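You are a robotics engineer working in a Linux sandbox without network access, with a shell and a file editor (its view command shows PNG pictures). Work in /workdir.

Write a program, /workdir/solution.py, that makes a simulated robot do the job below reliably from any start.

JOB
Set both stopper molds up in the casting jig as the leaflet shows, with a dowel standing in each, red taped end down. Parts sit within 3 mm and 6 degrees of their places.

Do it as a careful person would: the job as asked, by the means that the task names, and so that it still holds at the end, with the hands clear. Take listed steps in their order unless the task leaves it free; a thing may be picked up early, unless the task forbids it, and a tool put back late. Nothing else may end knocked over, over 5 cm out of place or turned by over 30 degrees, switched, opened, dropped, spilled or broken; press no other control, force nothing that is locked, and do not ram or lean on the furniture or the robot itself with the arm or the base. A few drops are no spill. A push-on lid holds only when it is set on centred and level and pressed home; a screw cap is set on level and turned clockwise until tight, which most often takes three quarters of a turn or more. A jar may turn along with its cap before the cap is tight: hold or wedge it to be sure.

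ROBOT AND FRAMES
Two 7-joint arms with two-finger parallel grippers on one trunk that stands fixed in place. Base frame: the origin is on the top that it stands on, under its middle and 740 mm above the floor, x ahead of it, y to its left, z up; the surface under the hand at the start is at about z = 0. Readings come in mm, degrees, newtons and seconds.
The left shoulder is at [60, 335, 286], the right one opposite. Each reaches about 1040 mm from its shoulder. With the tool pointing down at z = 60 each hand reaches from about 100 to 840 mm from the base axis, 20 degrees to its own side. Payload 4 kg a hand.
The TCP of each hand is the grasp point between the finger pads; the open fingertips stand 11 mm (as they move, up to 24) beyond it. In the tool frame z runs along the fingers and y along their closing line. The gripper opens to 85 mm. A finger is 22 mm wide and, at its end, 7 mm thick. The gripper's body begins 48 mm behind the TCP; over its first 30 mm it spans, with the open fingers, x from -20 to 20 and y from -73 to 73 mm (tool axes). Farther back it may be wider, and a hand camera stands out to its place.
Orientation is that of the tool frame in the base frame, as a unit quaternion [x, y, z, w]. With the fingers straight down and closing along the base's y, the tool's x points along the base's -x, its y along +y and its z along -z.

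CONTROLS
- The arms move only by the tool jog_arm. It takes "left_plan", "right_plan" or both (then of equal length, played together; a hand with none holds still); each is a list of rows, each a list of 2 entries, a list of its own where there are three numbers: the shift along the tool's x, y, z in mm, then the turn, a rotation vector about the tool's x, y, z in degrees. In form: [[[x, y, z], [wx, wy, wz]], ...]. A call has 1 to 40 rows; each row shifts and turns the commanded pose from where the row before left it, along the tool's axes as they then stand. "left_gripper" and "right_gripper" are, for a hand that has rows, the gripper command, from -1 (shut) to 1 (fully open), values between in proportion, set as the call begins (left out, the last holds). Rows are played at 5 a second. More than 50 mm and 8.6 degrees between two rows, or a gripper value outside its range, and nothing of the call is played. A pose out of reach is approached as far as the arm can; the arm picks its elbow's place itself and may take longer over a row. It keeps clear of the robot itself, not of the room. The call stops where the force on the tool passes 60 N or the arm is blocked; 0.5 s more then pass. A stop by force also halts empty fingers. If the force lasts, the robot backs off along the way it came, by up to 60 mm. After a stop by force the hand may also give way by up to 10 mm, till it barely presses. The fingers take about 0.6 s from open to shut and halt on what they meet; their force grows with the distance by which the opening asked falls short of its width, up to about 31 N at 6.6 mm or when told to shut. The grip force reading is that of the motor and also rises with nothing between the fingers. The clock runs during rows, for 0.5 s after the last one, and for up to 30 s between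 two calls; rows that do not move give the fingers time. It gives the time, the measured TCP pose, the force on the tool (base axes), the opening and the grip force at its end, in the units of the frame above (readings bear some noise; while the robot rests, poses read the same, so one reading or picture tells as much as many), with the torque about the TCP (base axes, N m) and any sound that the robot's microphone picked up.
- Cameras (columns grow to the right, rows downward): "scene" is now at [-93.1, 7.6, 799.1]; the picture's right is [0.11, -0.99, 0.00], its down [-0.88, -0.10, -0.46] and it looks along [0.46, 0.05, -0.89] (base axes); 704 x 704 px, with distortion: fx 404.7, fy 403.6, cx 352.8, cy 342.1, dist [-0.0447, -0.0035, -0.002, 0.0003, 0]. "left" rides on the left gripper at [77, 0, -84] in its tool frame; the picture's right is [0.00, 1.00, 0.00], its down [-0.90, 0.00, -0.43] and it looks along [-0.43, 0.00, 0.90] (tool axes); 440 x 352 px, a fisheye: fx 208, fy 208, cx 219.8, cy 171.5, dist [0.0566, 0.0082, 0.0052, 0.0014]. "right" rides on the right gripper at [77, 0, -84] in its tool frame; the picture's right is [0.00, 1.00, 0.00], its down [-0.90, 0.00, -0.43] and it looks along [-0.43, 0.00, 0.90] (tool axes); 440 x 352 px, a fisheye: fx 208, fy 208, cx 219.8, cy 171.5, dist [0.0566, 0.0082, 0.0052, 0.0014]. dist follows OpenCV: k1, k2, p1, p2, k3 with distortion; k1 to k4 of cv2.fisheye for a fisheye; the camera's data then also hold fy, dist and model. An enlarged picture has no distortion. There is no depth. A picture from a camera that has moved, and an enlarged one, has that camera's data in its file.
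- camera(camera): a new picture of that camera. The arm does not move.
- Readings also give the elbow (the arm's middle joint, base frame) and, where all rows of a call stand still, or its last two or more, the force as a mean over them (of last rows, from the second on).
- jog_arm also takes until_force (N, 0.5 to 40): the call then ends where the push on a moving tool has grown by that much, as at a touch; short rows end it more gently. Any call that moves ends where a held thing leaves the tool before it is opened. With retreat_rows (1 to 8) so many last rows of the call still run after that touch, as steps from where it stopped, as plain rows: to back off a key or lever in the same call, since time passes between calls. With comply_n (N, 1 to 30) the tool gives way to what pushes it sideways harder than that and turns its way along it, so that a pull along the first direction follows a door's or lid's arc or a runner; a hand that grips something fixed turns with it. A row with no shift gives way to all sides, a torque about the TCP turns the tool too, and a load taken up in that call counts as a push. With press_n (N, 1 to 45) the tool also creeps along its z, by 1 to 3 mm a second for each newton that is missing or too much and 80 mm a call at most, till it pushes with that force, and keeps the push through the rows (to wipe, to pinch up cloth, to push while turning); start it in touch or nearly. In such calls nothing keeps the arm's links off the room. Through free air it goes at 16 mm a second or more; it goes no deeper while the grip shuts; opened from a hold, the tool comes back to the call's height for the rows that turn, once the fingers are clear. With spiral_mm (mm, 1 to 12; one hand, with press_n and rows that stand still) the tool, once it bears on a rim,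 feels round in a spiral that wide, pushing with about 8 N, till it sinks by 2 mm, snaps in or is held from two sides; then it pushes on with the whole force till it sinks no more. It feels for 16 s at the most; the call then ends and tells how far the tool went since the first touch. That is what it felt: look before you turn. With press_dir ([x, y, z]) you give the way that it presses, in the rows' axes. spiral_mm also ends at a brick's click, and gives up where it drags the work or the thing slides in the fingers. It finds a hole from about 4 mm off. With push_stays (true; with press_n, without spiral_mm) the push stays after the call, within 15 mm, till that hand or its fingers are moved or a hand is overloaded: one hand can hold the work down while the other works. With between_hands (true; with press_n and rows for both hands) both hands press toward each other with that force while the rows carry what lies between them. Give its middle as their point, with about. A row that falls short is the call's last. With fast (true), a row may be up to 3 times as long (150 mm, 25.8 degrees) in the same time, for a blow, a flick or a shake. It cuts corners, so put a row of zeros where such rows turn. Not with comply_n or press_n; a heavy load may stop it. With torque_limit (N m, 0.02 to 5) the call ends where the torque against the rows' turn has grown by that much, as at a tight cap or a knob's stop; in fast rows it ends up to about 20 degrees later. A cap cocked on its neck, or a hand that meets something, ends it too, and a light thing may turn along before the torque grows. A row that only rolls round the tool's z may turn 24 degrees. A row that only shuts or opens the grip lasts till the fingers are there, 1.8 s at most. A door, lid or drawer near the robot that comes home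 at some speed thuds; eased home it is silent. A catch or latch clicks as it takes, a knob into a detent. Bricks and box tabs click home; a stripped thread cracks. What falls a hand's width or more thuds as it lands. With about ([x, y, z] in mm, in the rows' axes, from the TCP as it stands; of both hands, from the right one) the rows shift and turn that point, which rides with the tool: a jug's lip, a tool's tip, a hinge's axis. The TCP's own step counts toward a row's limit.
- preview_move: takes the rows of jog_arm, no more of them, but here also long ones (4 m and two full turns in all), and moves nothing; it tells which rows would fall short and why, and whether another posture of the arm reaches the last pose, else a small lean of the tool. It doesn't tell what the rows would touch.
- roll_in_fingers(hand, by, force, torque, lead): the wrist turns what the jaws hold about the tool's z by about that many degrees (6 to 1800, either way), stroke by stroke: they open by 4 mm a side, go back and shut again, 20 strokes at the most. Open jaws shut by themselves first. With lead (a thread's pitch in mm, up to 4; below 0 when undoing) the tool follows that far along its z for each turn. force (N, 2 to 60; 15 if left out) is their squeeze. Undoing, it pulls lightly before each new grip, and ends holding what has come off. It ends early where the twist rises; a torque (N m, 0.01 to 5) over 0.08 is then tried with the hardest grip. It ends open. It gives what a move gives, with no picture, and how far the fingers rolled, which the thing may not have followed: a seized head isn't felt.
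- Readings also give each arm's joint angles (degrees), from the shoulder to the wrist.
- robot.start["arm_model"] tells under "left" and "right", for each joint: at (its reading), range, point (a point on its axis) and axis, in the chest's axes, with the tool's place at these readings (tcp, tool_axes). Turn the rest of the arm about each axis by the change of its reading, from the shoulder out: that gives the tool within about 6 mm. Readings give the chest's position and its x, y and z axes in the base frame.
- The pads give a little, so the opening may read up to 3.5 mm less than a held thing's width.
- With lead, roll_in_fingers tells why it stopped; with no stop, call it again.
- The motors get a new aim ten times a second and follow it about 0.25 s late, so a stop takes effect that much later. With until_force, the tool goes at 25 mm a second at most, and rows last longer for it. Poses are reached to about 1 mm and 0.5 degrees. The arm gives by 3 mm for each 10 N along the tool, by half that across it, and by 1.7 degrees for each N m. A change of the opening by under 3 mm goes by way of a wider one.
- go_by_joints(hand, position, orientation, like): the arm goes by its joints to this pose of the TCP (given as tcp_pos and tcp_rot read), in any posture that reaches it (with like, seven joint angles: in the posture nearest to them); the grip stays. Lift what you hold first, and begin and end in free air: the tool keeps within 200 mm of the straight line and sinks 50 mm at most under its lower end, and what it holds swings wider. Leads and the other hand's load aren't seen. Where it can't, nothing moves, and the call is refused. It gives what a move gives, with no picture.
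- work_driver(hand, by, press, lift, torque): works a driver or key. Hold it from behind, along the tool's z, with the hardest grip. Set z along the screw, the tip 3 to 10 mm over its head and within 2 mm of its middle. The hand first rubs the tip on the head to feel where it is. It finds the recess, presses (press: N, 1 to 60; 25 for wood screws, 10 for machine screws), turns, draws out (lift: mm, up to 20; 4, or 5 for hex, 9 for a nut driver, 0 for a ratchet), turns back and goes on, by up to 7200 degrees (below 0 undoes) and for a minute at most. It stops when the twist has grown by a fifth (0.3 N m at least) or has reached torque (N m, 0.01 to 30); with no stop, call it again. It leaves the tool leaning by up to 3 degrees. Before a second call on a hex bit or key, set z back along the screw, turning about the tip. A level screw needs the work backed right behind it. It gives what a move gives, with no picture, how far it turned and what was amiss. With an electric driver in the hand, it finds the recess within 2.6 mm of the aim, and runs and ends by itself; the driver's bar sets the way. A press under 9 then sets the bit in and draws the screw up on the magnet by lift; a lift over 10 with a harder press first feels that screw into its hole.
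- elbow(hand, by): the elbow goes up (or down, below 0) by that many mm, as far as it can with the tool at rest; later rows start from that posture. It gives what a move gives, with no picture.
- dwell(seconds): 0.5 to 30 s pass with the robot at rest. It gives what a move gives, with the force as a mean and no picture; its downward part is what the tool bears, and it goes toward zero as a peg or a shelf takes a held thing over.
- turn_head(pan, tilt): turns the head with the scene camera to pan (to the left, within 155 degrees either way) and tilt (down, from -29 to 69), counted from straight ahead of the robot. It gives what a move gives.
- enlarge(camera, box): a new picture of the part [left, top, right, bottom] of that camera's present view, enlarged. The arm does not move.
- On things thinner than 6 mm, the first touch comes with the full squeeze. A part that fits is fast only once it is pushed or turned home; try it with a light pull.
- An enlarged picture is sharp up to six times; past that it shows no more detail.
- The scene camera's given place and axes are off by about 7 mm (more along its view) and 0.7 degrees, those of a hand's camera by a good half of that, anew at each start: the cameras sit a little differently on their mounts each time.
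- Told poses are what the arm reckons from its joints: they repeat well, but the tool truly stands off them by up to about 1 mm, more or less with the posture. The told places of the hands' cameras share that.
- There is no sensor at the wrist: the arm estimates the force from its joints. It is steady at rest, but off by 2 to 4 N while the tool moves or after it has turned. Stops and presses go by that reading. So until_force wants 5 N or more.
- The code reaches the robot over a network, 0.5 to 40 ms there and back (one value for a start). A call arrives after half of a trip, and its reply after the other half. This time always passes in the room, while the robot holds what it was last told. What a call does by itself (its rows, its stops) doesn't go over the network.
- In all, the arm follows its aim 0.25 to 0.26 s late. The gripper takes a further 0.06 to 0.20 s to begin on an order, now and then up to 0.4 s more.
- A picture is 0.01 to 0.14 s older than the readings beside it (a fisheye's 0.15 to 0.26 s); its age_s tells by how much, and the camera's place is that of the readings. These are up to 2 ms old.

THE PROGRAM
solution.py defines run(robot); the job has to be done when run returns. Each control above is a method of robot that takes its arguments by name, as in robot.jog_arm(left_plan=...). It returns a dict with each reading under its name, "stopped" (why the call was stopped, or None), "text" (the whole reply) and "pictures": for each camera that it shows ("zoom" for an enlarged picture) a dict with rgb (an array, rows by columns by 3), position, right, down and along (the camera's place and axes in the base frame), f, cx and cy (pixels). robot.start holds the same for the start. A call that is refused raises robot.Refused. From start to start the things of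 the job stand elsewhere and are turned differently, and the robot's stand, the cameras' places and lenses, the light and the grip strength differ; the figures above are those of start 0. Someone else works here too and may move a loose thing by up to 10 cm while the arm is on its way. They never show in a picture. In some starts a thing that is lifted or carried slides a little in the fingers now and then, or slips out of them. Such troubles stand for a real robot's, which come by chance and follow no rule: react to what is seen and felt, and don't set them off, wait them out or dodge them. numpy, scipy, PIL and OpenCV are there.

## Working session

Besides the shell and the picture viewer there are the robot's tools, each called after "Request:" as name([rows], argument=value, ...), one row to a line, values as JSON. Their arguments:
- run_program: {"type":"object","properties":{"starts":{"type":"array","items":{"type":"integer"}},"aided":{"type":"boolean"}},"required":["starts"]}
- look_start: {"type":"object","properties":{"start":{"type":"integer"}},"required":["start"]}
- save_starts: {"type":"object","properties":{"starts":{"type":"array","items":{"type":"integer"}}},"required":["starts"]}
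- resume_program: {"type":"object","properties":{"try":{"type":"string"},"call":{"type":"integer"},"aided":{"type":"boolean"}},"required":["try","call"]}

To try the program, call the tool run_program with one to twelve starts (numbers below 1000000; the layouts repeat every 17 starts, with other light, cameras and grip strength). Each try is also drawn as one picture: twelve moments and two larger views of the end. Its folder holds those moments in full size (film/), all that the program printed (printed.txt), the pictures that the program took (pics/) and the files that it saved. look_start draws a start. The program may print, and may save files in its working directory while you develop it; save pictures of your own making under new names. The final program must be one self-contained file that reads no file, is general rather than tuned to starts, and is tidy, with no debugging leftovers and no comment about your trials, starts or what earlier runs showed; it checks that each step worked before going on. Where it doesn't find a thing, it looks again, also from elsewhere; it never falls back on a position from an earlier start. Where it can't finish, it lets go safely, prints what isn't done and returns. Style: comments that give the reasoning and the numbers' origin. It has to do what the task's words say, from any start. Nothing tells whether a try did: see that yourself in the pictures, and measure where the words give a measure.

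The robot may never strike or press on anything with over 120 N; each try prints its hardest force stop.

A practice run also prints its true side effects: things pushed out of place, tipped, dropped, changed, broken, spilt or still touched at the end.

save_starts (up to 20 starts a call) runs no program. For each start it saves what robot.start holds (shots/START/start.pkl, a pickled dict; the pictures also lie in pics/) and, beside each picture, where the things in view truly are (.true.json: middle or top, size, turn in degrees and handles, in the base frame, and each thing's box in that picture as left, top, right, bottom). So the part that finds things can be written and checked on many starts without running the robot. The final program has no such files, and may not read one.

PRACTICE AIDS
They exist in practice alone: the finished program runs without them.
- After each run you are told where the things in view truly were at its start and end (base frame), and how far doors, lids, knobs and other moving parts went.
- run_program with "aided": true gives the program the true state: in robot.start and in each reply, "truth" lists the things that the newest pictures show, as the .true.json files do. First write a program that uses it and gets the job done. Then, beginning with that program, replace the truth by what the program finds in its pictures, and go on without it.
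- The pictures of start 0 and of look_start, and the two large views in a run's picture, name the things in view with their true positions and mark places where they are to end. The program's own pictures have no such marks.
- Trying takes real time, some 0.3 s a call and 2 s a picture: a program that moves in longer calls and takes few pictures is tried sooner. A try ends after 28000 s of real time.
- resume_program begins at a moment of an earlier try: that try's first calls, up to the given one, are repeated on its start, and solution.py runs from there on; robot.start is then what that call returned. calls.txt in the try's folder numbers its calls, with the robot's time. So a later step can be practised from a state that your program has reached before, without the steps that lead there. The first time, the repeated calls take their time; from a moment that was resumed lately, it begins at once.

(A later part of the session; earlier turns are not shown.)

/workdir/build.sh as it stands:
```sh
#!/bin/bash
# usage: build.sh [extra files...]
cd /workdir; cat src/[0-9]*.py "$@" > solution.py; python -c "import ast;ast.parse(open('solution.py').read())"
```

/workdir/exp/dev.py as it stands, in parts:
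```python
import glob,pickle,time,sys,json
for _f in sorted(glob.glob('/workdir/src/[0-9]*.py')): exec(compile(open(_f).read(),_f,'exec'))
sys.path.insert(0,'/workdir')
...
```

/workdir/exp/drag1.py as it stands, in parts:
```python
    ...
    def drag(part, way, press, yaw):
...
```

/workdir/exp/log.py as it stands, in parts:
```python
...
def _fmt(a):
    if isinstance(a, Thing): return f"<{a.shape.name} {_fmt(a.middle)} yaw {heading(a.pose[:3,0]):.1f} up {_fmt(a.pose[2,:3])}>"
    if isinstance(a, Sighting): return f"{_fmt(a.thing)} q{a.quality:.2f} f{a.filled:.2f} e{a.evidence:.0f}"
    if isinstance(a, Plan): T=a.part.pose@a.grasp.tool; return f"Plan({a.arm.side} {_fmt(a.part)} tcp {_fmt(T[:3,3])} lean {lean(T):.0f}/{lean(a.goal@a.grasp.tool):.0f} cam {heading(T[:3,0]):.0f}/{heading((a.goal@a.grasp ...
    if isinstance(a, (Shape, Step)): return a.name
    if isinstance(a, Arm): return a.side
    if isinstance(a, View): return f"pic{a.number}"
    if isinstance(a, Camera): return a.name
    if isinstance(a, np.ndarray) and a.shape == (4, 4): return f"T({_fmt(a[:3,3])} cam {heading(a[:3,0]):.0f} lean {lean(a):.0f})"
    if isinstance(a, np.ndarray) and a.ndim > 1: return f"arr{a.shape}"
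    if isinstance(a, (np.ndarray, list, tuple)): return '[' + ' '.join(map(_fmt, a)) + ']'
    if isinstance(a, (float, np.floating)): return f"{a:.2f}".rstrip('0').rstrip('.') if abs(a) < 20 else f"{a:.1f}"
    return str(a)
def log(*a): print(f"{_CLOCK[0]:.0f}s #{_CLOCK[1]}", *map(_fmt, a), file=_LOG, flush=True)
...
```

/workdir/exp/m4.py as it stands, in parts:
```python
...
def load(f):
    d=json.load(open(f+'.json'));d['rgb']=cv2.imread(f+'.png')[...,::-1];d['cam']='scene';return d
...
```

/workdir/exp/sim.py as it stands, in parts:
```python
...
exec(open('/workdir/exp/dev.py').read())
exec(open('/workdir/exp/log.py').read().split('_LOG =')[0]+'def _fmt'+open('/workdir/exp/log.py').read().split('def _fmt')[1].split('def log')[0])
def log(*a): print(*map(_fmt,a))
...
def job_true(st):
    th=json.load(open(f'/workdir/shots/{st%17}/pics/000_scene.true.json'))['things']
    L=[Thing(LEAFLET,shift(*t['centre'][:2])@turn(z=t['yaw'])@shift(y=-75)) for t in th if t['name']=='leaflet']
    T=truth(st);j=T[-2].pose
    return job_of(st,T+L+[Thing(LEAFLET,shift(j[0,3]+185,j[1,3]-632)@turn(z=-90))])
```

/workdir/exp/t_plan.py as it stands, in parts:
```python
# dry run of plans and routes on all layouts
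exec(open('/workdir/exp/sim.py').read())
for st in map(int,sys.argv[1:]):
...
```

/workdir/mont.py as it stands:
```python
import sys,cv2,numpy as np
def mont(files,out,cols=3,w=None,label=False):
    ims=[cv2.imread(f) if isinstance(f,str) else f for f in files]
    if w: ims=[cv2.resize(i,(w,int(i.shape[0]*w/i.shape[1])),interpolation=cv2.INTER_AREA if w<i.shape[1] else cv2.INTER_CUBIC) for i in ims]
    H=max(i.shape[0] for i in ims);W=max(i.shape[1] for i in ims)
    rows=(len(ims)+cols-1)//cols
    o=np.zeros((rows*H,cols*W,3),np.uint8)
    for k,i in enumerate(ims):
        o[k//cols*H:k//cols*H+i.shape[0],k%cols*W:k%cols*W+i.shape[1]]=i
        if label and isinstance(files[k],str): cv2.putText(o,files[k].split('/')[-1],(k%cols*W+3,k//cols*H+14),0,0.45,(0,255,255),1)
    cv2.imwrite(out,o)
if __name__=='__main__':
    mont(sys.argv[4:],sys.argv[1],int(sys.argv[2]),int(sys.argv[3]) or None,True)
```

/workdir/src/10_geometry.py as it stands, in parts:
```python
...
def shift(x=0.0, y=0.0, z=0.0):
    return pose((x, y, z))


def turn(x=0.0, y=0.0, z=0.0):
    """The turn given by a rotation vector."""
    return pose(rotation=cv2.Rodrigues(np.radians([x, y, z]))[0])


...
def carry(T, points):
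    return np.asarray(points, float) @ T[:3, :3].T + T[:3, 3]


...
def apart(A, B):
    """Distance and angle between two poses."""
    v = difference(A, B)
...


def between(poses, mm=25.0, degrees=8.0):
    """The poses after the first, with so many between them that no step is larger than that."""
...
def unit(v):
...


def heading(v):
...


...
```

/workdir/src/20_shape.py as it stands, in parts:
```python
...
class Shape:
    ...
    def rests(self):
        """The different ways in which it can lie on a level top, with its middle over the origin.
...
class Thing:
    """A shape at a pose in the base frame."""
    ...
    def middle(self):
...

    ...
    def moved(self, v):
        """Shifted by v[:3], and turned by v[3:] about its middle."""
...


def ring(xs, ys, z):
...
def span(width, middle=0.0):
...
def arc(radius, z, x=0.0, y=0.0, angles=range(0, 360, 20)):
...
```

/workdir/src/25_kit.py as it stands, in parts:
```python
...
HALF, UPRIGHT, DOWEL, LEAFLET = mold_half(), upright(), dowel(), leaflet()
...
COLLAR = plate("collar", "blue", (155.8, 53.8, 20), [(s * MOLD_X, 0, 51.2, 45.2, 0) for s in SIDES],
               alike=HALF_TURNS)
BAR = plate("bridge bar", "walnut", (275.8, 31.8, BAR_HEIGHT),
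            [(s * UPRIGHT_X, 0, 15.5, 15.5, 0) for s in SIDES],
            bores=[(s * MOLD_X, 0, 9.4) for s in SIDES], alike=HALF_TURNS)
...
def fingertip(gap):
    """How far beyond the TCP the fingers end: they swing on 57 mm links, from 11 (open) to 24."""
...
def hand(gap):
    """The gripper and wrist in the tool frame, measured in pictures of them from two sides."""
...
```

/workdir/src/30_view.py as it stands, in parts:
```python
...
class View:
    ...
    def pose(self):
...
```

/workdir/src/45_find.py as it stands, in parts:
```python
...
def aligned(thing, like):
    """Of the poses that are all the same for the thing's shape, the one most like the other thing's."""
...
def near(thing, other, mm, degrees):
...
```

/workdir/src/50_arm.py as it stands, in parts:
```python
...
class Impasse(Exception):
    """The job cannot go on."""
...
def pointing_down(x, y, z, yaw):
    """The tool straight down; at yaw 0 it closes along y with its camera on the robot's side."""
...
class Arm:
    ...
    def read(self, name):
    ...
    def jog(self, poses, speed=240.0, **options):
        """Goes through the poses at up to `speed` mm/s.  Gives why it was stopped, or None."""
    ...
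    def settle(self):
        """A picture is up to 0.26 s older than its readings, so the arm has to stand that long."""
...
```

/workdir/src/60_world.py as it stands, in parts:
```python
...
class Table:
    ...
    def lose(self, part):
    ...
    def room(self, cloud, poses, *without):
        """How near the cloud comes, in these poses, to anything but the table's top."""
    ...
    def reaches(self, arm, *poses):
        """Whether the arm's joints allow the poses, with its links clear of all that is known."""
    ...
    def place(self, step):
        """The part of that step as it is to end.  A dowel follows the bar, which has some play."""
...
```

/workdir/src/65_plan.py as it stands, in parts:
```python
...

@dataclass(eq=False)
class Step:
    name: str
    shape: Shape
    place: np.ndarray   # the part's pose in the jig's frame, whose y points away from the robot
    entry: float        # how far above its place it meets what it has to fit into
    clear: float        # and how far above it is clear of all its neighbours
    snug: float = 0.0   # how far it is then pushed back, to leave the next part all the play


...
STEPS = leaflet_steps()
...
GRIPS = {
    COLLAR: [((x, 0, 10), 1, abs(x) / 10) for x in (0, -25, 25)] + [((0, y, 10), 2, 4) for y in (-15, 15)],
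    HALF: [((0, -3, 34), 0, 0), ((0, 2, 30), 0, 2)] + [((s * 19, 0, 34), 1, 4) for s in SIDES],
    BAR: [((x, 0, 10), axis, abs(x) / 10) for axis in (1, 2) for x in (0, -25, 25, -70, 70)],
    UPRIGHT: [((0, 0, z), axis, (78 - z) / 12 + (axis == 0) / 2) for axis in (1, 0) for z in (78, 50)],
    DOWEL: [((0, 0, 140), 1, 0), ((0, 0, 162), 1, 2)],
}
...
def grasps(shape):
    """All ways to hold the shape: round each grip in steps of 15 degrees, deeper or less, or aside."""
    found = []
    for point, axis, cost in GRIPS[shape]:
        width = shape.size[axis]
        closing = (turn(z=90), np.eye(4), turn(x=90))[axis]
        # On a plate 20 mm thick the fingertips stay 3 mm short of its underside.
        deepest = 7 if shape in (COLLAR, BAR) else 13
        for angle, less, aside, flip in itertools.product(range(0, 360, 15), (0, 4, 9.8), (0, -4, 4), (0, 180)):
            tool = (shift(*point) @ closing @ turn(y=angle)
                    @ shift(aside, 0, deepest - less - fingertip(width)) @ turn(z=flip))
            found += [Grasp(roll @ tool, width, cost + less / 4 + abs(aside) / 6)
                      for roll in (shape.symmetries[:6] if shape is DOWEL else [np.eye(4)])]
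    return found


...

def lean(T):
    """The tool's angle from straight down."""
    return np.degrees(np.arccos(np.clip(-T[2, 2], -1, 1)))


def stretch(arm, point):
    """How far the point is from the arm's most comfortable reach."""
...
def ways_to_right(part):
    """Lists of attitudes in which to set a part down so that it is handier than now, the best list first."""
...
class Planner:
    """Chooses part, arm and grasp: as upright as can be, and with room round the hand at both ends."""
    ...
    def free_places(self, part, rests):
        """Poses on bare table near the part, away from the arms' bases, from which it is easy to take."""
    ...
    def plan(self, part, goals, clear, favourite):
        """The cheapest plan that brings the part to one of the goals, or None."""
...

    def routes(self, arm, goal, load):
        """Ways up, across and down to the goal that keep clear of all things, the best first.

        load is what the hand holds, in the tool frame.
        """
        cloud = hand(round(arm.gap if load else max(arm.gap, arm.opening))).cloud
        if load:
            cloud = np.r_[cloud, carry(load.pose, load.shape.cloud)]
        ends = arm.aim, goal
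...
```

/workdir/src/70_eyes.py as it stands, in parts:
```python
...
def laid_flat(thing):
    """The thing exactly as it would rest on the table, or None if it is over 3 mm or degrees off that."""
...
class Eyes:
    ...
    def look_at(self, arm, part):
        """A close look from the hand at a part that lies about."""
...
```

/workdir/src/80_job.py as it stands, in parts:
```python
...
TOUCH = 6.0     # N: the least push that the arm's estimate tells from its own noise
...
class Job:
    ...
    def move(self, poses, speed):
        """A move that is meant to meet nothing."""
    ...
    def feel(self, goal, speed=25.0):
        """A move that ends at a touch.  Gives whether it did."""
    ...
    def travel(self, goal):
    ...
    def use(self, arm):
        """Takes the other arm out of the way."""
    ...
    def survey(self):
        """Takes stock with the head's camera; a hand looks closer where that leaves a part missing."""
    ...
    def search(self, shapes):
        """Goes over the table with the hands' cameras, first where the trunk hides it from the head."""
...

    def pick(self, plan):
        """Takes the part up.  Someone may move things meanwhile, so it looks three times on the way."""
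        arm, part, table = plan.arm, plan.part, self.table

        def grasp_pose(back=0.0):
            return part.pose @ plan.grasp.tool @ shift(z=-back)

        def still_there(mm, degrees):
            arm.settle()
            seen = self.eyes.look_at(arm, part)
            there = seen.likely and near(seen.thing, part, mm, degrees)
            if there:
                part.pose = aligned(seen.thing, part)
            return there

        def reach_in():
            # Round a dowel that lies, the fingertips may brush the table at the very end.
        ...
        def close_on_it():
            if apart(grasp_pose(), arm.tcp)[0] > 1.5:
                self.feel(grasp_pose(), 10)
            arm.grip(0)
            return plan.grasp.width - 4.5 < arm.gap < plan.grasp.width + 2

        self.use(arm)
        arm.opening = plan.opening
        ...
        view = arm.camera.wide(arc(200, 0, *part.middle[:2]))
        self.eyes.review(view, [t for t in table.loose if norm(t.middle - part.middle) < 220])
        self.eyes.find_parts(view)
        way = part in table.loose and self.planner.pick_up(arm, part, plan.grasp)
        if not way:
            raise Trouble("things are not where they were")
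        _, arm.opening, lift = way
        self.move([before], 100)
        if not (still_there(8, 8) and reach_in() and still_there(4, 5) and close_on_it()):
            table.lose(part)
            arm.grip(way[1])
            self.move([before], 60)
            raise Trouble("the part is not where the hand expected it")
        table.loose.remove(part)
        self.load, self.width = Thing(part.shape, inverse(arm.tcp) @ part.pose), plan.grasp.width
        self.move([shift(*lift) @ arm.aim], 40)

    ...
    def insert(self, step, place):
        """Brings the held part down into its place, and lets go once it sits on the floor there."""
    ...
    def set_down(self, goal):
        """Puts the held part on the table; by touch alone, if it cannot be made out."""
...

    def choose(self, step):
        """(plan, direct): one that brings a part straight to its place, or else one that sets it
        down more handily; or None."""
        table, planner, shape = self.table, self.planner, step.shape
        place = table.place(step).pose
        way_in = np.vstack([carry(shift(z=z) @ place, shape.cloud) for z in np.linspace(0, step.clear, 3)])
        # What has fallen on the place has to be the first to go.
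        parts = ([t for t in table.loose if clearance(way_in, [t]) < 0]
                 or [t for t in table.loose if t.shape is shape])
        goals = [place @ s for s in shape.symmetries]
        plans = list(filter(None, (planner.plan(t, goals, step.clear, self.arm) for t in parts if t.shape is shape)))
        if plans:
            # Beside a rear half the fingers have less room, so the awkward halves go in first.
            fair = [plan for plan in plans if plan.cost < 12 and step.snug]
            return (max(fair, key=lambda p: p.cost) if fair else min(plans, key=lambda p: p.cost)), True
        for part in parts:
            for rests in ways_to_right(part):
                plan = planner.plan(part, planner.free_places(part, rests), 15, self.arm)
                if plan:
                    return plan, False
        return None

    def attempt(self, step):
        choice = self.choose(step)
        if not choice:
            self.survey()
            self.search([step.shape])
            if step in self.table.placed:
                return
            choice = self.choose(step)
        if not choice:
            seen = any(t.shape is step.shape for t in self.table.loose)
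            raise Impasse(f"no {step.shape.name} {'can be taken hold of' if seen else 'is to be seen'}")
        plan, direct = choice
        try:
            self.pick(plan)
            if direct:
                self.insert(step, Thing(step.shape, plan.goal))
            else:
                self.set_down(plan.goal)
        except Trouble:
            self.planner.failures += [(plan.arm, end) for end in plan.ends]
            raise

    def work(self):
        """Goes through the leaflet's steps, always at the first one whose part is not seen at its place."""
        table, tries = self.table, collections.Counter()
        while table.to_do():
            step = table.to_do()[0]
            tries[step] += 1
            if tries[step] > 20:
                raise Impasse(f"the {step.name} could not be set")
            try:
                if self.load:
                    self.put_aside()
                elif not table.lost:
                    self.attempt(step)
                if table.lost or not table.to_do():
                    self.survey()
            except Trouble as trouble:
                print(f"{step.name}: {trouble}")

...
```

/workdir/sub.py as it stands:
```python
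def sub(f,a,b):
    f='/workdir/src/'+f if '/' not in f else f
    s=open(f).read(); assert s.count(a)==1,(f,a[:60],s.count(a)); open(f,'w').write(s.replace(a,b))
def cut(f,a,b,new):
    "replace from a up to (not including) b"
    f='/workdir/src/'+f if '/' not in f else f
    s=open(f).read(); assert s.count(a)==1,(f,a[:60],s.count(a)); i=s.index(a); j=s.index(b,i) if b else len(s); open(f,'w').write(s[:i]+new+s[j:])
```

```bash
cd /workdir; cat > /tmp/ed.py <<'E'
import sys; sys.path.insert(0,'/workdir')
from sub import *
sub('65_plan.py','''    def routes(self, arm, goal, load):''','''    def drag(self, part):
        """How shut fingers can press on the part and draw it to where its grip has more room, or None."""
        table, shape = self.table, part.shape
        cloud = carry(part.pose, shape.cloud)
        grip = cloud[norm(shape.cloud - GRIPS[shape][0][0], axis=1) < 15 + np.median(shape.size) / 2]
        top = max(cloud, key=lambda point: point[2] - norm((point - part.middle)[:2]))
        along = heading(part.pose[:3, np.argmax(shape.size * norm(part.pose[:2, :3], axis=0))])

        def cost(way):
            reach = min(stretch(arm, part.middle + way) for arm in table.arms)
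            return norm(way) / 30 + (reach / 100) ** 2 - table.room(grip, [shift(*way)], part)

        # Drawn sideways, a dowel would roll out from under the fingers.
        ways = [way for far in (30, 60, 100, 150, 200, 270)
                for way in arc(far, 0, angles=along + np.arange(0, 360, 180 if shape is DOWEL else 30))]
        tip = ring(span(22), span(14), fingertip(0))
        touches = []
        for tilt, aside, yaw in itertools.product((0, 25, 50), (0, -4.5, 4.5), range(0, 360, 45)):
            T = pointing_down(0, 0, 0, along + yaw) @ turn(y=-tilt)
            lowest = carry(T, tip)[carry(T, tip)[:, 2] < carry(T, tip)[:, 2].min() + 0.1].mean(0)
            touches.append(shift(*top - lowest) @ T @ shift(y=aside))
        least = min(3, table.room(cloud, [np.eye(4)], part)) - 2
        for way in sorted((way for way in ways if cost(way) < cost(np.zeros(3)) - 2), key=cost):
            path = between([np.eye(4), shift(*way)], mm=15)
            if table.room(cloud, path, part) > least:
                for T, arm in itertools.product(touches, sorted(table.arms, key=lambda arm: stretch(arm, top))):
                    poses = [T @ shift(z=-self.LOOK), T] + [S @ T for S in path]
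                    if table.reaches(arm, poses[0], T, poses[-1]) and table.room(hand(0).cloud, poses, part) > 1:
                        return Drag(arm, part, T, way)
        return None

    def routes(self, arm, goal, load):''')
sub('65_plan.py','''def lean(T):''','''@dataclass
class Drag:
    arm: Arm
    part: Thing
    touch: np.ndarray   # the tool's pose as its tip comes down on the part
    way: np.ndarray


def lean(T):''')
sub('65_plan.py','''        for angle, less, aside, flip in itertools.product(range(0, 360, 15), (0, 4, 9.8), (0, -4, 4), (0, 180)):
            tool = (shift(*point) @ closing @ turn(y=angle)
                    @ shift(aside, 0, deepest - less - fingertip(width)) @ turn(z=flip))
''','''        asides = (0, -4, 4) + (-10, 10) * (shape is DOWEL)
        for angle, less, aside, flip in itertools.product(range(0, 360, 15), (0, 4, 9.8), asides, (0, 180)):
            tool = (shift(*point) @ closing @ turn(y=angle)
                    @ shift(aside, 0, deepest - less - fingertip(width)) @ turn(z=flip))
''')
E
python /tmp/ed.py
cat > exp/t_mc.py <<'E'
# Monte Carlo: can a dropped part be planned for?  usage: t_mc.py shape n [wall]
exec(open('/workdir/exp/sim.py').read())
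shape={'half':HALF,'collar':COLLAR,'upright':UPRIGHT,'bar':BAR,'dowel':DOWEL}[sys.argv[1]];N=int(sys.argv[2]);wall=len(sys.argv)>3
rng=np.random.default_rng(1);res=collections.Counter()
def mc_case(i):
    st=int(rng.integers(17));job=job_true(st);t=job.table
    step=rng.choice([s for s in STEPS if s.shape is shape])
    for s in STEPS[:STEPS.index(step)]:
        p=next(x for x in t.loose if x.shape is s.shape);t.loose.remove(p);t.placed[s]=t.place(s)
    part=next(x for x in t.loose if x.shape is shape);m=part.middle
    while 1:
        xy=m[:2]+rng.normal(size=2)*90
        part.pose=shift(*xy)@turn(z=rng.random()*360)@shape.rests[rng.integers(len(shape.rests)) if shape is not DOWEL else 0]
        if t.room(shape.cloud,[part.pose],part)>0.5 and -60<xy[0] and abs(xy[1])<470: break
    if wall:   # slide and turn it until it lies along something
        d=unit(np.r_[rng.normal(size=2),0]);m0=part.middle
        for k in range(500):
            n=part.moved(np.r_[d*rng.random()*2+np.r_[rng.normal(size=2)*.3,0],0,0,rng.normal()*1.5])
            if t.room(shape.cloud,[n.pose],part)>0.3 and norm(n.middle-m0)<200 and n.middle[0]>-60 and abs(n.middle[1])<470: part.pose=n.pose
    return st,job,step,part
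for i in range(N):
    st,job,step,part=mc_case(i);t=job.table;d0=_fmt(part);seq=[];t0=time.time()
    for k in range(6):
        if shape is DOWEL and abs(part.pose[2,2])<.9: part.pose=laid_flat(part).pose
        p=job.planner.plan(part,[t.place(step).pose@s for s in shape.symmetries],step.clear,None)
        if p: seq.append('ok');info=_fmt(p);break
        p=next(filter(None,(job.planner.plan(part,job.planner.free_places(part,r),15,None) for r in ways_to_right(part))),None)
        if p: part.pose=p.goal;seq.append('set');part.pose=(laid_flat(part) or Thing(shape,shift(*part.middle[:2])@turn(z=heading(part.pose[:3,0]))@shape.rests[0])).pose;continue
        d=job.planner.drag(part)
        if d: part.pose=shift(*d.way)@part.pose;seq.append('drag');continue
        seq.append('NO');break
    res[' '.join(seq)]+=1
    if seq[-1]!='ok': print(i,st,step.name,d0,seq,'room %.0f'%t.room(shape.cloud,[part.pose],part),'jig',_fmt(t.jig.middle),'%.0fs'%(time.time()-t0),flush=True)
    elif i<4: print('  ',seq,info,'%.0fs'%(time.time()-t0),flush=True)
print(dict(res))
E
python -c "
exec(open('exp/dev.py').read()); print([r[2,:3].round(1) for r in DOWEL.rests], len(grasps(DOWEL)))"
(timeout 500 python exp/t_mc.py dowel 20 > /tmp/o1 2>&1 &) ; timeout 500 python exp/t_mc.py bar 20 wall; cat /tmp/o1
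```

```text
[array([0., 1., 0.])] 8640
   ['drag', 'ok'] Plan(right <bridge bar [188.6 42.7 10] yaw -90.0 up [0 0 1]> tcp [188.6 42.7 26.1] lean 0/0 cam 90/90 w 32 gc 0.0 open 42 cost 2.7) 28s
   ['ok'] Plan(right <bridge bar [83.0 180.7 10] yaw -115.4 up [0 0 1]> tcp [81.2 177.1 26.1] lean 0/0 cam -115/-90 w 32 gc 0.7 open 52 cost 1.5) 0s
   ['set', 'ok'] Plan(left <bridge bar [163.6 -20.0 10] yaw -90.0 up [0 0 1]> tcp [163.6 -20 26.1] lean 0/0 cam 90/90 w 32 gc 0.0 open 52 cost 0.6) 8s
   ['drag', 'ok'] Plan(right <bridge bar [192.4 51.1 10] yaw -89.9 up [0 0 1]> tcp [192.4 51.1 26.1] lean 0/0 cam 90/90 w 32 gc 0.0 open 42 cost 4.2) 31s
9 13 bridge bar <bridge bar [-59.3 -342.4 15.9] yaw 51.0 up [0 1 0]> ['NO'] room 23 jig [335.0 -20.0 12] 8s
13 3 bridge bar <bridge bar [104.7 7.55 10] yaw 43.9 up [0 0 1]> ['NO'] room 4 jig [335.0 -20.0 12] 33s
{'drag ok': 6, 'ok': 10, 'set ok': 2, 'NO': 2}
   ['ok'] Plan(right <dowel [416.5 -224.4 3.94] yaw 31.2 up [1 0 0]> tcp [404.4 -273.6 26.6] lean 15/75 cam 76/-60 w 8 gc 4.1 open 18 cost 18.7) 1s
1 1 right dowel <dowel [328.9 -388.6 3.94] yaw -71.1 up [0 1 0]> ['NO'] room 16 jig [285.0 -20.0 12] 1s
   ['ok'] Plan(right <dowel [277.0 -167.3 3.94] yaw 53.8 up [1 0 0]> tcp [285.5 -221.6 24.7] lean 0/90 cam 99/-26 w 8 gc 2.5 open 28 cost 17.3) 0s
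   ['ok'] Plan(right <dowel [268.9 -448.4 3.94] yaw 3.8 up [1 0 0]> tcp [227.7 -495.5 25.7] lean 45/45 cam -131/-90 w 8 gc 4.1 open 28 cost 14.3) 0s
4 1 right dowel <dowel [192.4 -235.5 3.94] yaw -62.8 up [0 1 0]> ['NO'] room 10 jig [285.0 -20.0 12] 1s
5 7 left dowel <dowel [428.9 -211.9 3.94] yaw 2.1 up [0 1 0]> ['NO'] room 5 jig [335.0 -20.0 12] 20s
18 7 right dowel <dowel [204.4 -215.1 3.94] yaw 139.6 up [0 1 0]> ['NO'] room 23 jig [335.0 -20.0 12] 4s
{'ok': 14, 'NO': 4, 'drag ok': 2}
```

```bash
cd /workdir; cat > /tmp/ed.py <<'E'
import sys; sys.path.insert(0,'/workdir')
from sub import *
sub('65_plan.py','DOWEL: [((0, 0, 140), 1, 0), ((0, 0, 162), 1, 2)],','DOWEL: [((0, 0, z), 1, cost) for z, cost in ((140, 0), (162, 2), (85, 2), (20, 3))],')
sub('65_plan.py','''            return norm(way) / 30 + (reach / 100) ** 2 - table.room(grip, [shift(*way)], part)
''','''            room = table.room(grip, [shift(*way)], part) + table.room(cloud, [shift(*way[:2], 50)], part) / 2
            return norm(way) / 30 + (reach / 100) ** 2 - room
''')
E
python /tmp/ed.py
(timeout 570 python exp/t_mc.py dowel 24 wall > /tmp/o1 2>&1 &) ; timeout 280 python exp/t_mc.py upright 20 wall;  timeout 290 python exp/t_mc.py collar 20 wall; cat /tmp/o1
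```

```text
   ['ok'] Plan(right <upright [264.5 -342.3 62.0] yaw 2.4 up [0 0 1]> tcp [264.6 -345.0 87.9] lean 15/15 cam -88/-0 w 30 gc 0.5 open 50 cost 6.1) 0s
1 5 left upright <upright [449.6 -243.5 62.0] yaw 9.3 up [0 0 -1]> ['drag', 'NO'] room 25 jig [235.0 80.0 12] 20s
   ['set', 'ok'] Plan(left <upright [450.0 140.0 14.95] yaw 90.0 up [-1 0 0]> tcp [450.0 163.7 28.3] lean 45/45 cam -90/-90 w 20 gc 1.7 open 40 cost 11.2) 6s
   ['drag', 'ok'] Plan(right <upright [461.1 -202.6 14.95] yaw -88.1 up [-1 0 0]> tcp [462.1 -233.2 29.6] lean 45/45 cam 92/90 w 20 gc 2.5 open 30 cost 14.1) 5s
7 5 left upright <upright [629.1 -287.1 62.0] yaw 89.9 up [0 0 -1]> ['NO'] room 1 jig [235.0 80.0 12] 9s
{'ok': 9, 'drag NO': 1, 'set ok': 3, 'drag ok': 2, 'set set ok': 3, 'drag set ok': 1, 'NO': 1}
   ['set', 'ok'] Plan(left <collar [410.0 413.6 10] yaw 0.0 up [0 0 1]> tcp [410.0 413.6 23.0] lean 0/0 cam 0/-90 w 54 gc 0.0 open 74 cost 1.5) 4s
   ['ok'] Plan(left <collar [503.4 273.5 10] yaw -50.2 up [0 0 1]> tcp [503.4 273.5 23.0] lean 0/0 cam 130/90 w 54 gc 0.0 open 74 cost 1.6) 0s
   ['ok'] Plan(right <collar [237.4 141.2 10] yaw 155.8 up [0 0 1]> tcp [237.4 141.2 23.0] lean 0/0 cam -24/90 w 54 gc 0.0 open 74 cost 1.8) 0s
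   ['set', 'set', 'ok'] Plan(left <collar [410.0 413.6 10] yaw 0.0 up [0 0 1]> tcp [410.0 413.6 23.0] lean 0/0 cam 0/-90 w 54 gc 0.0 open 74 cost 1.6) 11s
{'set ok': 10, 'ok': 9, 'set set ok': 1}
0 8 right dowel <dowel [374.6 -228.6 3.94] yaw 0.4 up [0 1 0]> ['NO'] room 1 jig [285.0 -20.0 12] 26s
1 11 right dowel <dowel [325.7 -158.7 3.94] yaw -180.0 up [0 1 0]> ['NO'] room 1 jig [335.0 80.0 12] 9s
2 16 left dowel <dowel [14.89 -156.2 3.94] yaw 27.1 up [0 1 0]> ['NO'] room 25 jig [335.0 -20.0 12] 2s
   ['drag', 'ok'] Plan(right <dowel [274.7 -440.2 3.94] yaw -154.3 up [1 0 0]> tcp [291.5 -392.3 26.6] lean 15/75 cam -109/-60 w 8 gc 4.1 open 28 cost 18.8) 4s
4 12 left dowel <dowel [51.6 -7.67 3.94] yaw -13.1 up [0 1 0]> ['NO'] room 1 jig [285.0 30.0 12] 12s
6 12 left dowel <dowel [596.1 -223.5 3.94] yaw -117.6 up [0 1 0]> ['NO'] room 1 jig [285.0 30.0 12] 4s
12 2 left dowel <dowel [-14.75 -176.0 3.94] yaw -25.1 up [0 1 0]> ['NO'] room 25 jig [335.0 -20.0 12] 2s
15 5 right dowel <dowel [-59.8 -279.4 3.94] yaw 165.7 up [0 1 0]> ['NO'] room 25 jig [235.0 80.0 12] 1s
16 14 right dowel <dowel [103.1 -208.2 3.94] yaw 8.8 up [0 1 0]> ['drag', 'NO'] room 25 jig [285.0 80.0 12] 3s
23 7 right dowel <dowel [280.0 -99.5 3.94] yaw 0.5 up [0 1 0]> ['NO'] room 1 jig [335.0 -20.0 12] 20s
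{'NO': 8, 'drag ok': 3, 'ok': 12, 'drag NO': 1}
```

```bash
cd /workdir; cat > /tmp/ed.py <<'E'
import sys; sys.path.insert(0,'/workdir')
from sub import *
sub('80_job.py','''        def still_there(mm, degrees):
            arm.settle()
            seen = self.eyes.look_at(arm, part)
            there = seen.likely and near(seen.thing, part, mm, degrees)
            if there:
                part.pose = aligned(seen.thing, part)
            return there

''','')
sub('80_job.py','still_there(8, 8) and reach_in() and still_there(4, 5)','self.still_there(part, 8, 8) and reach_in() and self.still_there(part, 4, 5)')
sub('80_job.py','''    def pick(self, plan):
''','''    def still_there(self, part, mm, degrees):
        """Whether the hand sees the part about where it is thought to be; its pose is brought up to date."""
        self.arm.settle()
        seen = self.eyes.look_at(self.arm, part)
        there = seen.likely and near(seen.thing, part, mm, degrees)
        if there:
            part.pose = aligned(seen.thing, part)
        return there

    def drag(self, plan):
        """Draws a part along under shut fingers, which grip it better than the table does."""
        arm, part, before = plan.arm, plan.part, plan.part.middle
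        self.use(arm)
        arm.opening = 0
        self.travel(plan.touch @ shift(z=-Planner.LOOK))
        there = self.still_there(part, 8, 8)
        self.table.lose(part)
        touch = shift(*part.middle - before) @ plan.touch
        if there and self.feel(touch @ shift(z=5)) and apart(touch, arm.tcp)[0] < 4:
            arm.jog([shift(*plan.way) @ arm.aim], 25, press_n=TOUCH, press_dir=(-arm.aim[2, :3]).tolist())
            arm.aim, part.pose = arm.tcp, shift(*plan.way) @ part.pose
        self.move([arm.aim @ shift(z=-Planner.LOOK * there)], 50)

    def pick(self, plan):
''')
cut('80_job.py','    def choose(self, step):','        table, planner, shape','''    def choose(self, step):
        """A plan that brings a part straight to its place, or else one that leaves it handier; or None."""
''')
sub('80_job.py','''            return (max(fair, key=lambda p: p.cost) if fair else min(plans, key=lambda p: p.cost)), True
''','''            return max(fair, key=lambda p: p.cost) if fair else min(plans, key=lambda p: p.cost)
''')
sub('80_job.py','''                    return plan, False
        return None
''','''                    return plan
        return next(filter(None, map(planner.drag, parts)), None)
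''')
cut('80_job.py','    def attempt(self, step):','    def work(self)','''    def attempt(self, step):
        plan = self.choose(step)
        if not plan:
            self.survey()
            self.search([step.shape])
            if step in self.table.placed:
                return
            plan = self.choose(step)
        if not plan:
            seen = any(t.shape is step.shape for t in self.table.loose)
            raise Impasse(f"no {step.shape.name} {'can be taken hold of' if seen else 'is to be seen'}")
        if isinstance(plan, Drag):
            return self.drag(plan)
        goal = Thing(plan.part.shape, plan.goal)
        try:
            self.pick(plan)
            if near(goal, self.table.place(step), 1, 1):
                self.insert(step, goal)
            else:
                self.set_down(plan.goal)
        except Trouble:
            self.planner.failures += [(plan.arm, end) for end in plan.ends]
            raise

''')
sub('exp/log.py',"    if isinstance(a, (Shape, Step))","    if isinstance(a, Drag): return f'Drag({a.arm.side} {_fmt(a.part)} {_fmt(a.touch)} {_fmt(a.way)})'\n    if isinstance(a, (Shape, Step))")
E
python /tmp/ed.py
cat > exp/sab.py <<'E'


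# ---- development only: lets parts fall on purpose, to practise the recovery ----
_jog = Arm.jog; _SAB = {}
def _jog2(self, poses, speed=240.0, **options):
    job = _JOB[0]
    if 'rng' not in _SAB: _SAB['rng'] = np.random.default_rng(int(abs(self.robot.start['pictures']['scene']['f']) * 1000)); _SAB['left'] = dict(SABOTAGE)
    rng = _SAB['rng']
    if job.load and job.arm is self and not options:
        if _SAB.get('load') is not job.load:
            _SAB['load'] = job.load; name = job.load.shape.name; _SAB['at'] = None
            if rng.random() < _SAB['left'].get(name, 0): _SAB['at'] = rng.integers(2)
            _SAB['left'][name] = _SAB['left'].get(name, 0) - (1 if _SAB['at'] is not None else 0)
        if _SAB['at'] is not None:
            _SAB['at'] -= 1
            if _SAB['at'] < 0:
                _SAB['at'] = None
                way = between([self.aim] + poses, 8, 4); k = int(rng.integers(len(way) // 2 if len(way) < 8 else 1, len(way)))
                _jog(self, way[:k], speed); self.opening = job.width + 14
                d = unit(np.r_[rng.normal(size=2), 0])
                _jog(self, [shift(*d * 8) @ self.aim], 240); _jog(self, [shift(z=25) @ self.aim @ shift(z=-35)], 150); self.opening = 0; _jog(self, [self.aim], 100)
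                log('SABOTAGE', job.load.shape, self.tcp, self.gap)
                return 'the held thing left the tool'
    return _jog(self, poses, speed, **options)
Arm.jog = _jog2
E
echo "SABOTAGE={'dowel':2}" > /tmp/cfg.py; ./build.sh exp/log.py exp/sab.py /tmp/cfg.py
```

```text
(no output)
```

Request:
run_program(starts=[1,10], aided=true)

```text
start 1: the program ran to its end; ended at 2418 s after 1041 calls; force stops 0; side effects: none; picture: runs/025_start1/film.png
truly, at the start (base frame, mm): mold half middle [98.0, 52.0, 23.0], turned -43.0 degrees; mold half middle [379.0, 146.0, 23.0], turned 118.0 degrees; mold half middle [270.0, 172.0, 23.0], turned 162.0 degrees; mold half middle [432.0, -63.0, 23.0], turned 59.0 degrees; mold collar middle [443.0, 236.0, 10.0], turned 1.0 degrees; upright middle [118.0, -79.0, 62.0], turned -22.0 degrees; taped dowel middle [300.0, -235.0, 89.0], turned -90.0 degrees; upright middle [382.0, -136.0, 62.0], turned 148.0 degrees; taped dowel middle [300.0, -315.0, 89.0], turned -90.0 degrees; bridge bar middle [171.0, 21.0, 10.0], turned -92.0 degrees; brass post middle [342.0, -440.0, 93.0], turned -90.0 degrees; leaflet middle [567.0, -64.0, 133.0], turned -90.0 degrees; long stem middle [342.0, -480.0, 55.0], turned -90.0 degrees; short stem middle [298.0, -460.0, 35.0], turned -90.0 degrees; long stem middle [342.0, -520.0, 55.0], turned -90.0 degrees; brass post middle [342.0, -560.0, 93.0], turned -90.0 degrees
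truly, at the end (base frame, mm): mold half middle [296.0, 29.0, 33.0], turned 90.0 degrees; mold half middle [296.0, -67.0, 33.0], turned 90.0 degrees; mold half middle [274.0, 28.0, 33.0], turned -90.0 degrees; mold half middle [274.0, -68.0, 33.0], turned -90.0 degrees; mold collar middle [285.0, -20.0, 34.0], turned -90.0 degrees; upright middle [285.0, 98.0, 72.0], turned 90.0 degrees; taped dowel middle [285.0, 28.0, 107.0], turned -93.0 degrees; upright middle [285.0, -138.0, 72.0], turned -90.0 degrees; taped dowel middle [269.0, -366.0, 22.0], turned 14.0 degrees; bridge bar middle [285.0, -20.0, 120.0], turned 90.0 degrees; raindrop middle [193.0, -674.0, 18.0], turned -90.0 degrees; walnut base middle [285.0, -760.0, 13.0], turned -90.0 degrees; red scrap tray middle [280.0, 730.0, 13.0], turned -90.0 degrees; raindrop middle [193.0, -618.0, 18.0], turned -90.0 degrees; amber pane middle [365.0, 928.0, 56.0], turned 0.0 degrees; brass post middle [342.0, -560.0, 93.0], turned -90.0 degrees
left dowel: the part left the fingers
left dowel: the part left the fingers
right dowel: the part is not where the hand expected it
right dowel: the part is not where the hand expected it
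right dowel: the part is not where the hand expected it
Stopping: the right dowel could not be set.
Not done: right dowel.

start 10: the program ran to its end; ended at 827 s after 531 calls; force stops 0; side effects: none; picture: runs/025_start10/film.png
truly, at the start (base frame, mm): mold half middle [212.0, 358.0, 23.0], turned 47.0 degrees; mold half middle [251.0, 269.0, 23.0], turned -120.0 degrees; mold half middle [399.0, 117.0, 23.0], turned 85.0 degrees; mold half middle [75.0, 82.0, 23.0], turned 3.0 degrees; mold collar middle [391.0, 267.0, 10.0], turned -178.0 degrees; upright middle [440.0, -64.0, 62.0], turned 159.0 degrees; taped dowel middle [350.0, -235.0, 89.0], turned -90.0 degrees; upright middle [147.0, 4.0, 62.0], turned 70.0 degrees; taped dowel middle [350.0, -315.0, 89.0], turned -90.0 degrees; bridge bar middle [238.0, -51.0, 10.0], turned -91.0 degrees; leaflet middle [608.0, 12.0, 133.0], turned -90.0 degrees; brass post middle [392.0, -440.0, 93.0], turned -90.0 degrees; long stem middle [392.0, -480.0, 55.0], turned -90.0 degrees; short stem middle [348.0, -460.0, 35.0], turned -90.0 degrees; short stem middle [348.0, -500.0, 35.0], turned -90.0 degrees; long stem middle [392.0, -520.0, 55.0], turned -90.0 degrees
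truly, at the end (base frame, mm): mold half middle [346.0, -68.0, 33.0], turned 89.0 degrees; mold half middle [323.0, -68.0, 33.0], turned -90.0 degrees; mold half middle [346.0, 28.0, 33.0], turned 89.0 degrees; mold half middle [324.0, 28.0, 33.0], turned -91.0 degrees; mold collar middle [335.0, -19.0, 34.0], turned 89.0 degrees; upright middle [335.0, -138.0, 72.0], turned -90.0 degrees; taped dowel middle [335.0, -68.0, 107.0], turned -31.0 degrees; upright middle [335.0, 98.0, 72.0], turned -90.0 degrees; taped dowel middle [335.0, 29.0, 107.0], turned -177.0 degrees; bridge bar middle [334.0, -19.0, 120.0], turned 90.0 degrees; raindrop middle [243.0, -674.0, 18.0], turned -90.0 degrees; walnut base middle [335.0, -760.0, 13.0], turned -90.0 degrees; raindrop middle [243.0, -618.0, 18.0], turned -90.0 degrees; lantern roof middle [415.0, 980.0, 138.0], turned -90.0 degrees; red scrap tray middle [330.0, 730.0, 13.0], turned -90.0 degrees; thumb nut middle [467.0, 928.0, 131.0], turned -90.0 degrees
bridge bar: the part is not where the hand expected it
left dowel: the part left the fingers
left dowel: the part left the fingers
All ten parts are seen at their places.
```

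```bash
cd /workdir; n=$(grep -n "attempt left dowel" runs/025_start10/log.txt | head -1 | cut -d: -f1); tail -n +$n runs/025_start10/log.txt | grep -v "travel\|candidate\|hold changed" | cut -c1-210 | head -70
```

```text
633s #382 > attempt left dowel
633s #382 choose -> Plan(right <dowel [350.7 -235.5 88.0] yaw -89.9 up [-0 -0 1]> tcp [350.9 -235.6 154.0] lean 0/0 cam 90/90 w 8 gc 0.0 open 28 cost 0.3) (8.2)
646s #386   confirm <dowel [350.7 -235.5 88.0] yaw -89.9 up [-0 -0 1]> <dowel [349.8 -235.2 88.0] yaw -90.0 up [-0 0.01 1]> q0.99 f0.93 e21
646s #386   confirm <dowel [350.7 -315.7 88.2] yaw -89.7 up [-0 -0 1]> <dowel [349.7 -316.0 88.0] yaw -89.8 up [0.01 0 1]> q0.99 f0.98 e26
648s #389 look_at -> <dowel [350.0 -235.2 89.7] yaw -90.3 up [-0 0 1]> q0.97 f0.99 e101 (0.1)
653s #392 look_at -> <dowel [349.8 -235.4 89.5] yaw -89.9 up [-0 0 1]> q0.95 f0.99 e99 (0.1)
658s #397 SABOTAGE dowel T([355.9 -231.6 236.5] cam 90 lean 0) 0
660s #398 ! attempt Trouble('the part left the fingers')
660s #398 > survey
665s #410   confirm <dowel [350.7 -315.7 88.2] yaw -89.7 up [-0 -0 1]> <dowel [351.2 -315.3 88.2] yaw -89.7 up [0 -0 1]> q1.00 f0.97 e19
665s #411   confirm <dowel [356.4 -231.5 85.0] yaw -89.9 up [-0 -0 1]> <dowel [355.0 -236.0 85.3] yaw -89.8 up [0 -0.04 1]> q0.99 f0.99 e75
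665s #411 > attempt left dowel
665s #411 choose -> Plan(right <dowel [350.7 -315.7 88.2] yaw -89.7 up [-0 -0 1]> tcp [350.9 -315.7 154.1] lean 0/0 cam 90/90 w 8 gc 0.0 open 28 cost 1.9) (12.5)
684s #415   confirm <dowel [350.7 -315.7 88.2] yaw -89.7 up [-0 -0 1]> <dowel [350.0 -314.5 87.9] yaw -89.7 up [-0.01 0 1]> q0.89 f0.92 e18
684s #415   confirm <dowel [355.0 -236.0 85.3] yaw -89.8 up [0 -0.04 1]> <dowel [354.2 -236.6 85.2] yaw -89.7 up [0.02 -0.01 1]> q0.52 f0.75 e7
684s #416   confirm <dowel [355.0 -236.0 85.3] yaw -89.8 up [0 -0.04 1]> <dowel [352.1 -235.2 87.3] yaw -89.6 up [0.01 -0.04 1]> q0.82 f0.74 e39
687s #419 look_at -> <dowel [350.4 -315.6 89.6] yaw -89.7 up [-0 0 1]> q0.98 f0.99 e101 (0.1)
691s #422 look_at -> <dowel [349.9 -315.5 89.5] yaw -89.6 up [-0 0 1]> q0.97 f0.99 e96 (0.1)
697s #427 SABOTAGE dowel T([345.2 -322.7 236.4] cam 91 lean 0) 0
698s #428 ! attempt Trouble('the part left the fingers')
698s #428 > survey
702s #440   confirm <dowel [355.0 -236.0 85.3] yaw -89.8 up [0 -0.04 1]> <dowel [355.5 -235.7 85.3] yaw -89.8 up [0 -0.04 1]> q0.96 f0.97 e17
702s #441   confirm <dowel [346.2 -322.4 85.0] yaw -89.5 up [-0 0 1]> <dowel [352.2 -316.9 85.7] yaw -89.5 up [-0 -0 1]> q0.99 f0.99 e78
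702s #442   confirm <dowel [350.4 -315.4 88.1] yaw -89.9 up [0 0 1]> <dowel [350.6 -315.8 88.2] yaw -89.8 up [-0 -0 1]> q1.00 f0.99 e78
702s #442 > attempt left dowel
702s #442 choose -> Plan(right <dowel [350.6 -315.8 88.2] yaw -89.8 up [-0 -0 1]> tcp [350.7 -315.9 154.2] lean 0/0 cam 90/150 w 8 gc 0.0 open 28 cost 1.9) (12.3)
721s #446   confirm <dowel [355.0 -236.0 85.3] yaw -89.8 up [0 -0.04 1]> <dowel [353.7 -236.5 85.3] yaw -89.6 up [0.02 -0.02 1]> q0.59 f0.78 e6
721s #446   confirm <dowel [350.6 -315.8 88.2] yaw -89.8 up [-0 -0 1]> <dowel [349.6 -315.5 88.0] yaw -89.8 up [-0 0 1]> q0.88 f0.98 e18
724s #449 look_at -> <dowel [350.0 -315.6 89.8] yaw -89.9 up [-0 0 1]> q1.00 f0.99 e102 (0.1)
728s #452 look_at -> <dowel [349.7 -315.9 89.7] yaw -90.1 up [-0 0 1]> q0.97 f0.99 e99 (0.1)
737s #459 in_hand -> <dowel [334.6 27.9 239.7] yaw -30.0 up [-0.01 -0.01 1]> q0.97 f0.98 e145 (2.8)
742s #463 in_hand -> <dowel [333.1 28.5 220.2] yaw -29.9 up [0 -0 1]> q0.97 f0.98 e148 (2.6)
746s #464 steered 1 [0.01 0.26 -113.3 0.12 0.1 -0.07]
753s #465 lowered -4 True [-0.09 -0.14 -0.62 0.12 0.1 -0.07] [46.0 28.0 -10 97.0 6 56.0 92.0]
757s #470 in place? <dowel [333.8 28.5 110.2] yaw -30.0 up [0.01 0 1]> q0.98 f0.98 e116 [3.21 0.47]
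757s #470 > survey
765s #482   confirm <dowel [355.0 -236.0 85.3] yaw -89.8 up [0 -0.04 1]> <dowel [355.4 -235.6 85.3] yaw -89.8 up [0 -0.04 1]> q0.96 f0.97 e17
765s #483   confirm <dowel [334.3 28.8 107.6] yaw -29.9 up [0 -0 1]> <dowel [333.8 28.5 107.7] yaw -29.7 up [-0 -0 1]> q0.96 f0.98 e58
765s #483 > attempt right dowel
765s #483 choose -> Plan(right <dowel [355.0 -236.0 85.3] yaw -89.8 up [0 -0.04 1]> tcp [360.0 -237.3 150.7] lean 17/15 cam -30/30 w 8 gc 0.0 open 28 cost 2.9) (8.0)
780s #487   confirm <dowel [355.0 -236.0 85.3] yaw -89.8 up [0 -0.04 1]> <dowel [355.3 -236.5 84.9] yaw -89.8 up [0.01 -0.04 1]> q1.00 f0.97 e24
782s #490 look_at -> <dowel [351.2 -234.3 88.6] yaw -89.9 up [0.01 -0.03 1]> q0.99 f0.99 e103 (0.1)
787s #493 look_at -> <dowel [351.6 -234.0 89.2] yaw -89.8 up [0.01 -0.03 1]> q0.98 f0.99 e94 (0.1)
795s #501 in_hand -> <dowel [334.8 -68.4 240.7] yaw -30.1 up [-0.02 -0.04 1]> q1.00 f0.98 e143 (2.6)
800s #505 in_hand -> <dowel [335.7 -68.4 219.2] yaw -29.9 up [0.01 -0.01 1]> q0.99 f0.98 e133 (2.7)
808s #511 steered 5 [0.5 0.65 -111.9 0.51 0.17 -0.01]
814s #512 lowered -4 True [-0.9 0.65 -0.43 0.51 0.17 -0.01] [54.0 27.0 17 100.0 -10 67.0 -3]
818s #517 in place? <dowel [334.9 -67.9 107.6] yaw -29.9 up [-0 -0 1]> q0.97 f0.98 e134 [0.79 0.18]
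818s #517 > survey
826s #531 end 215.8
```

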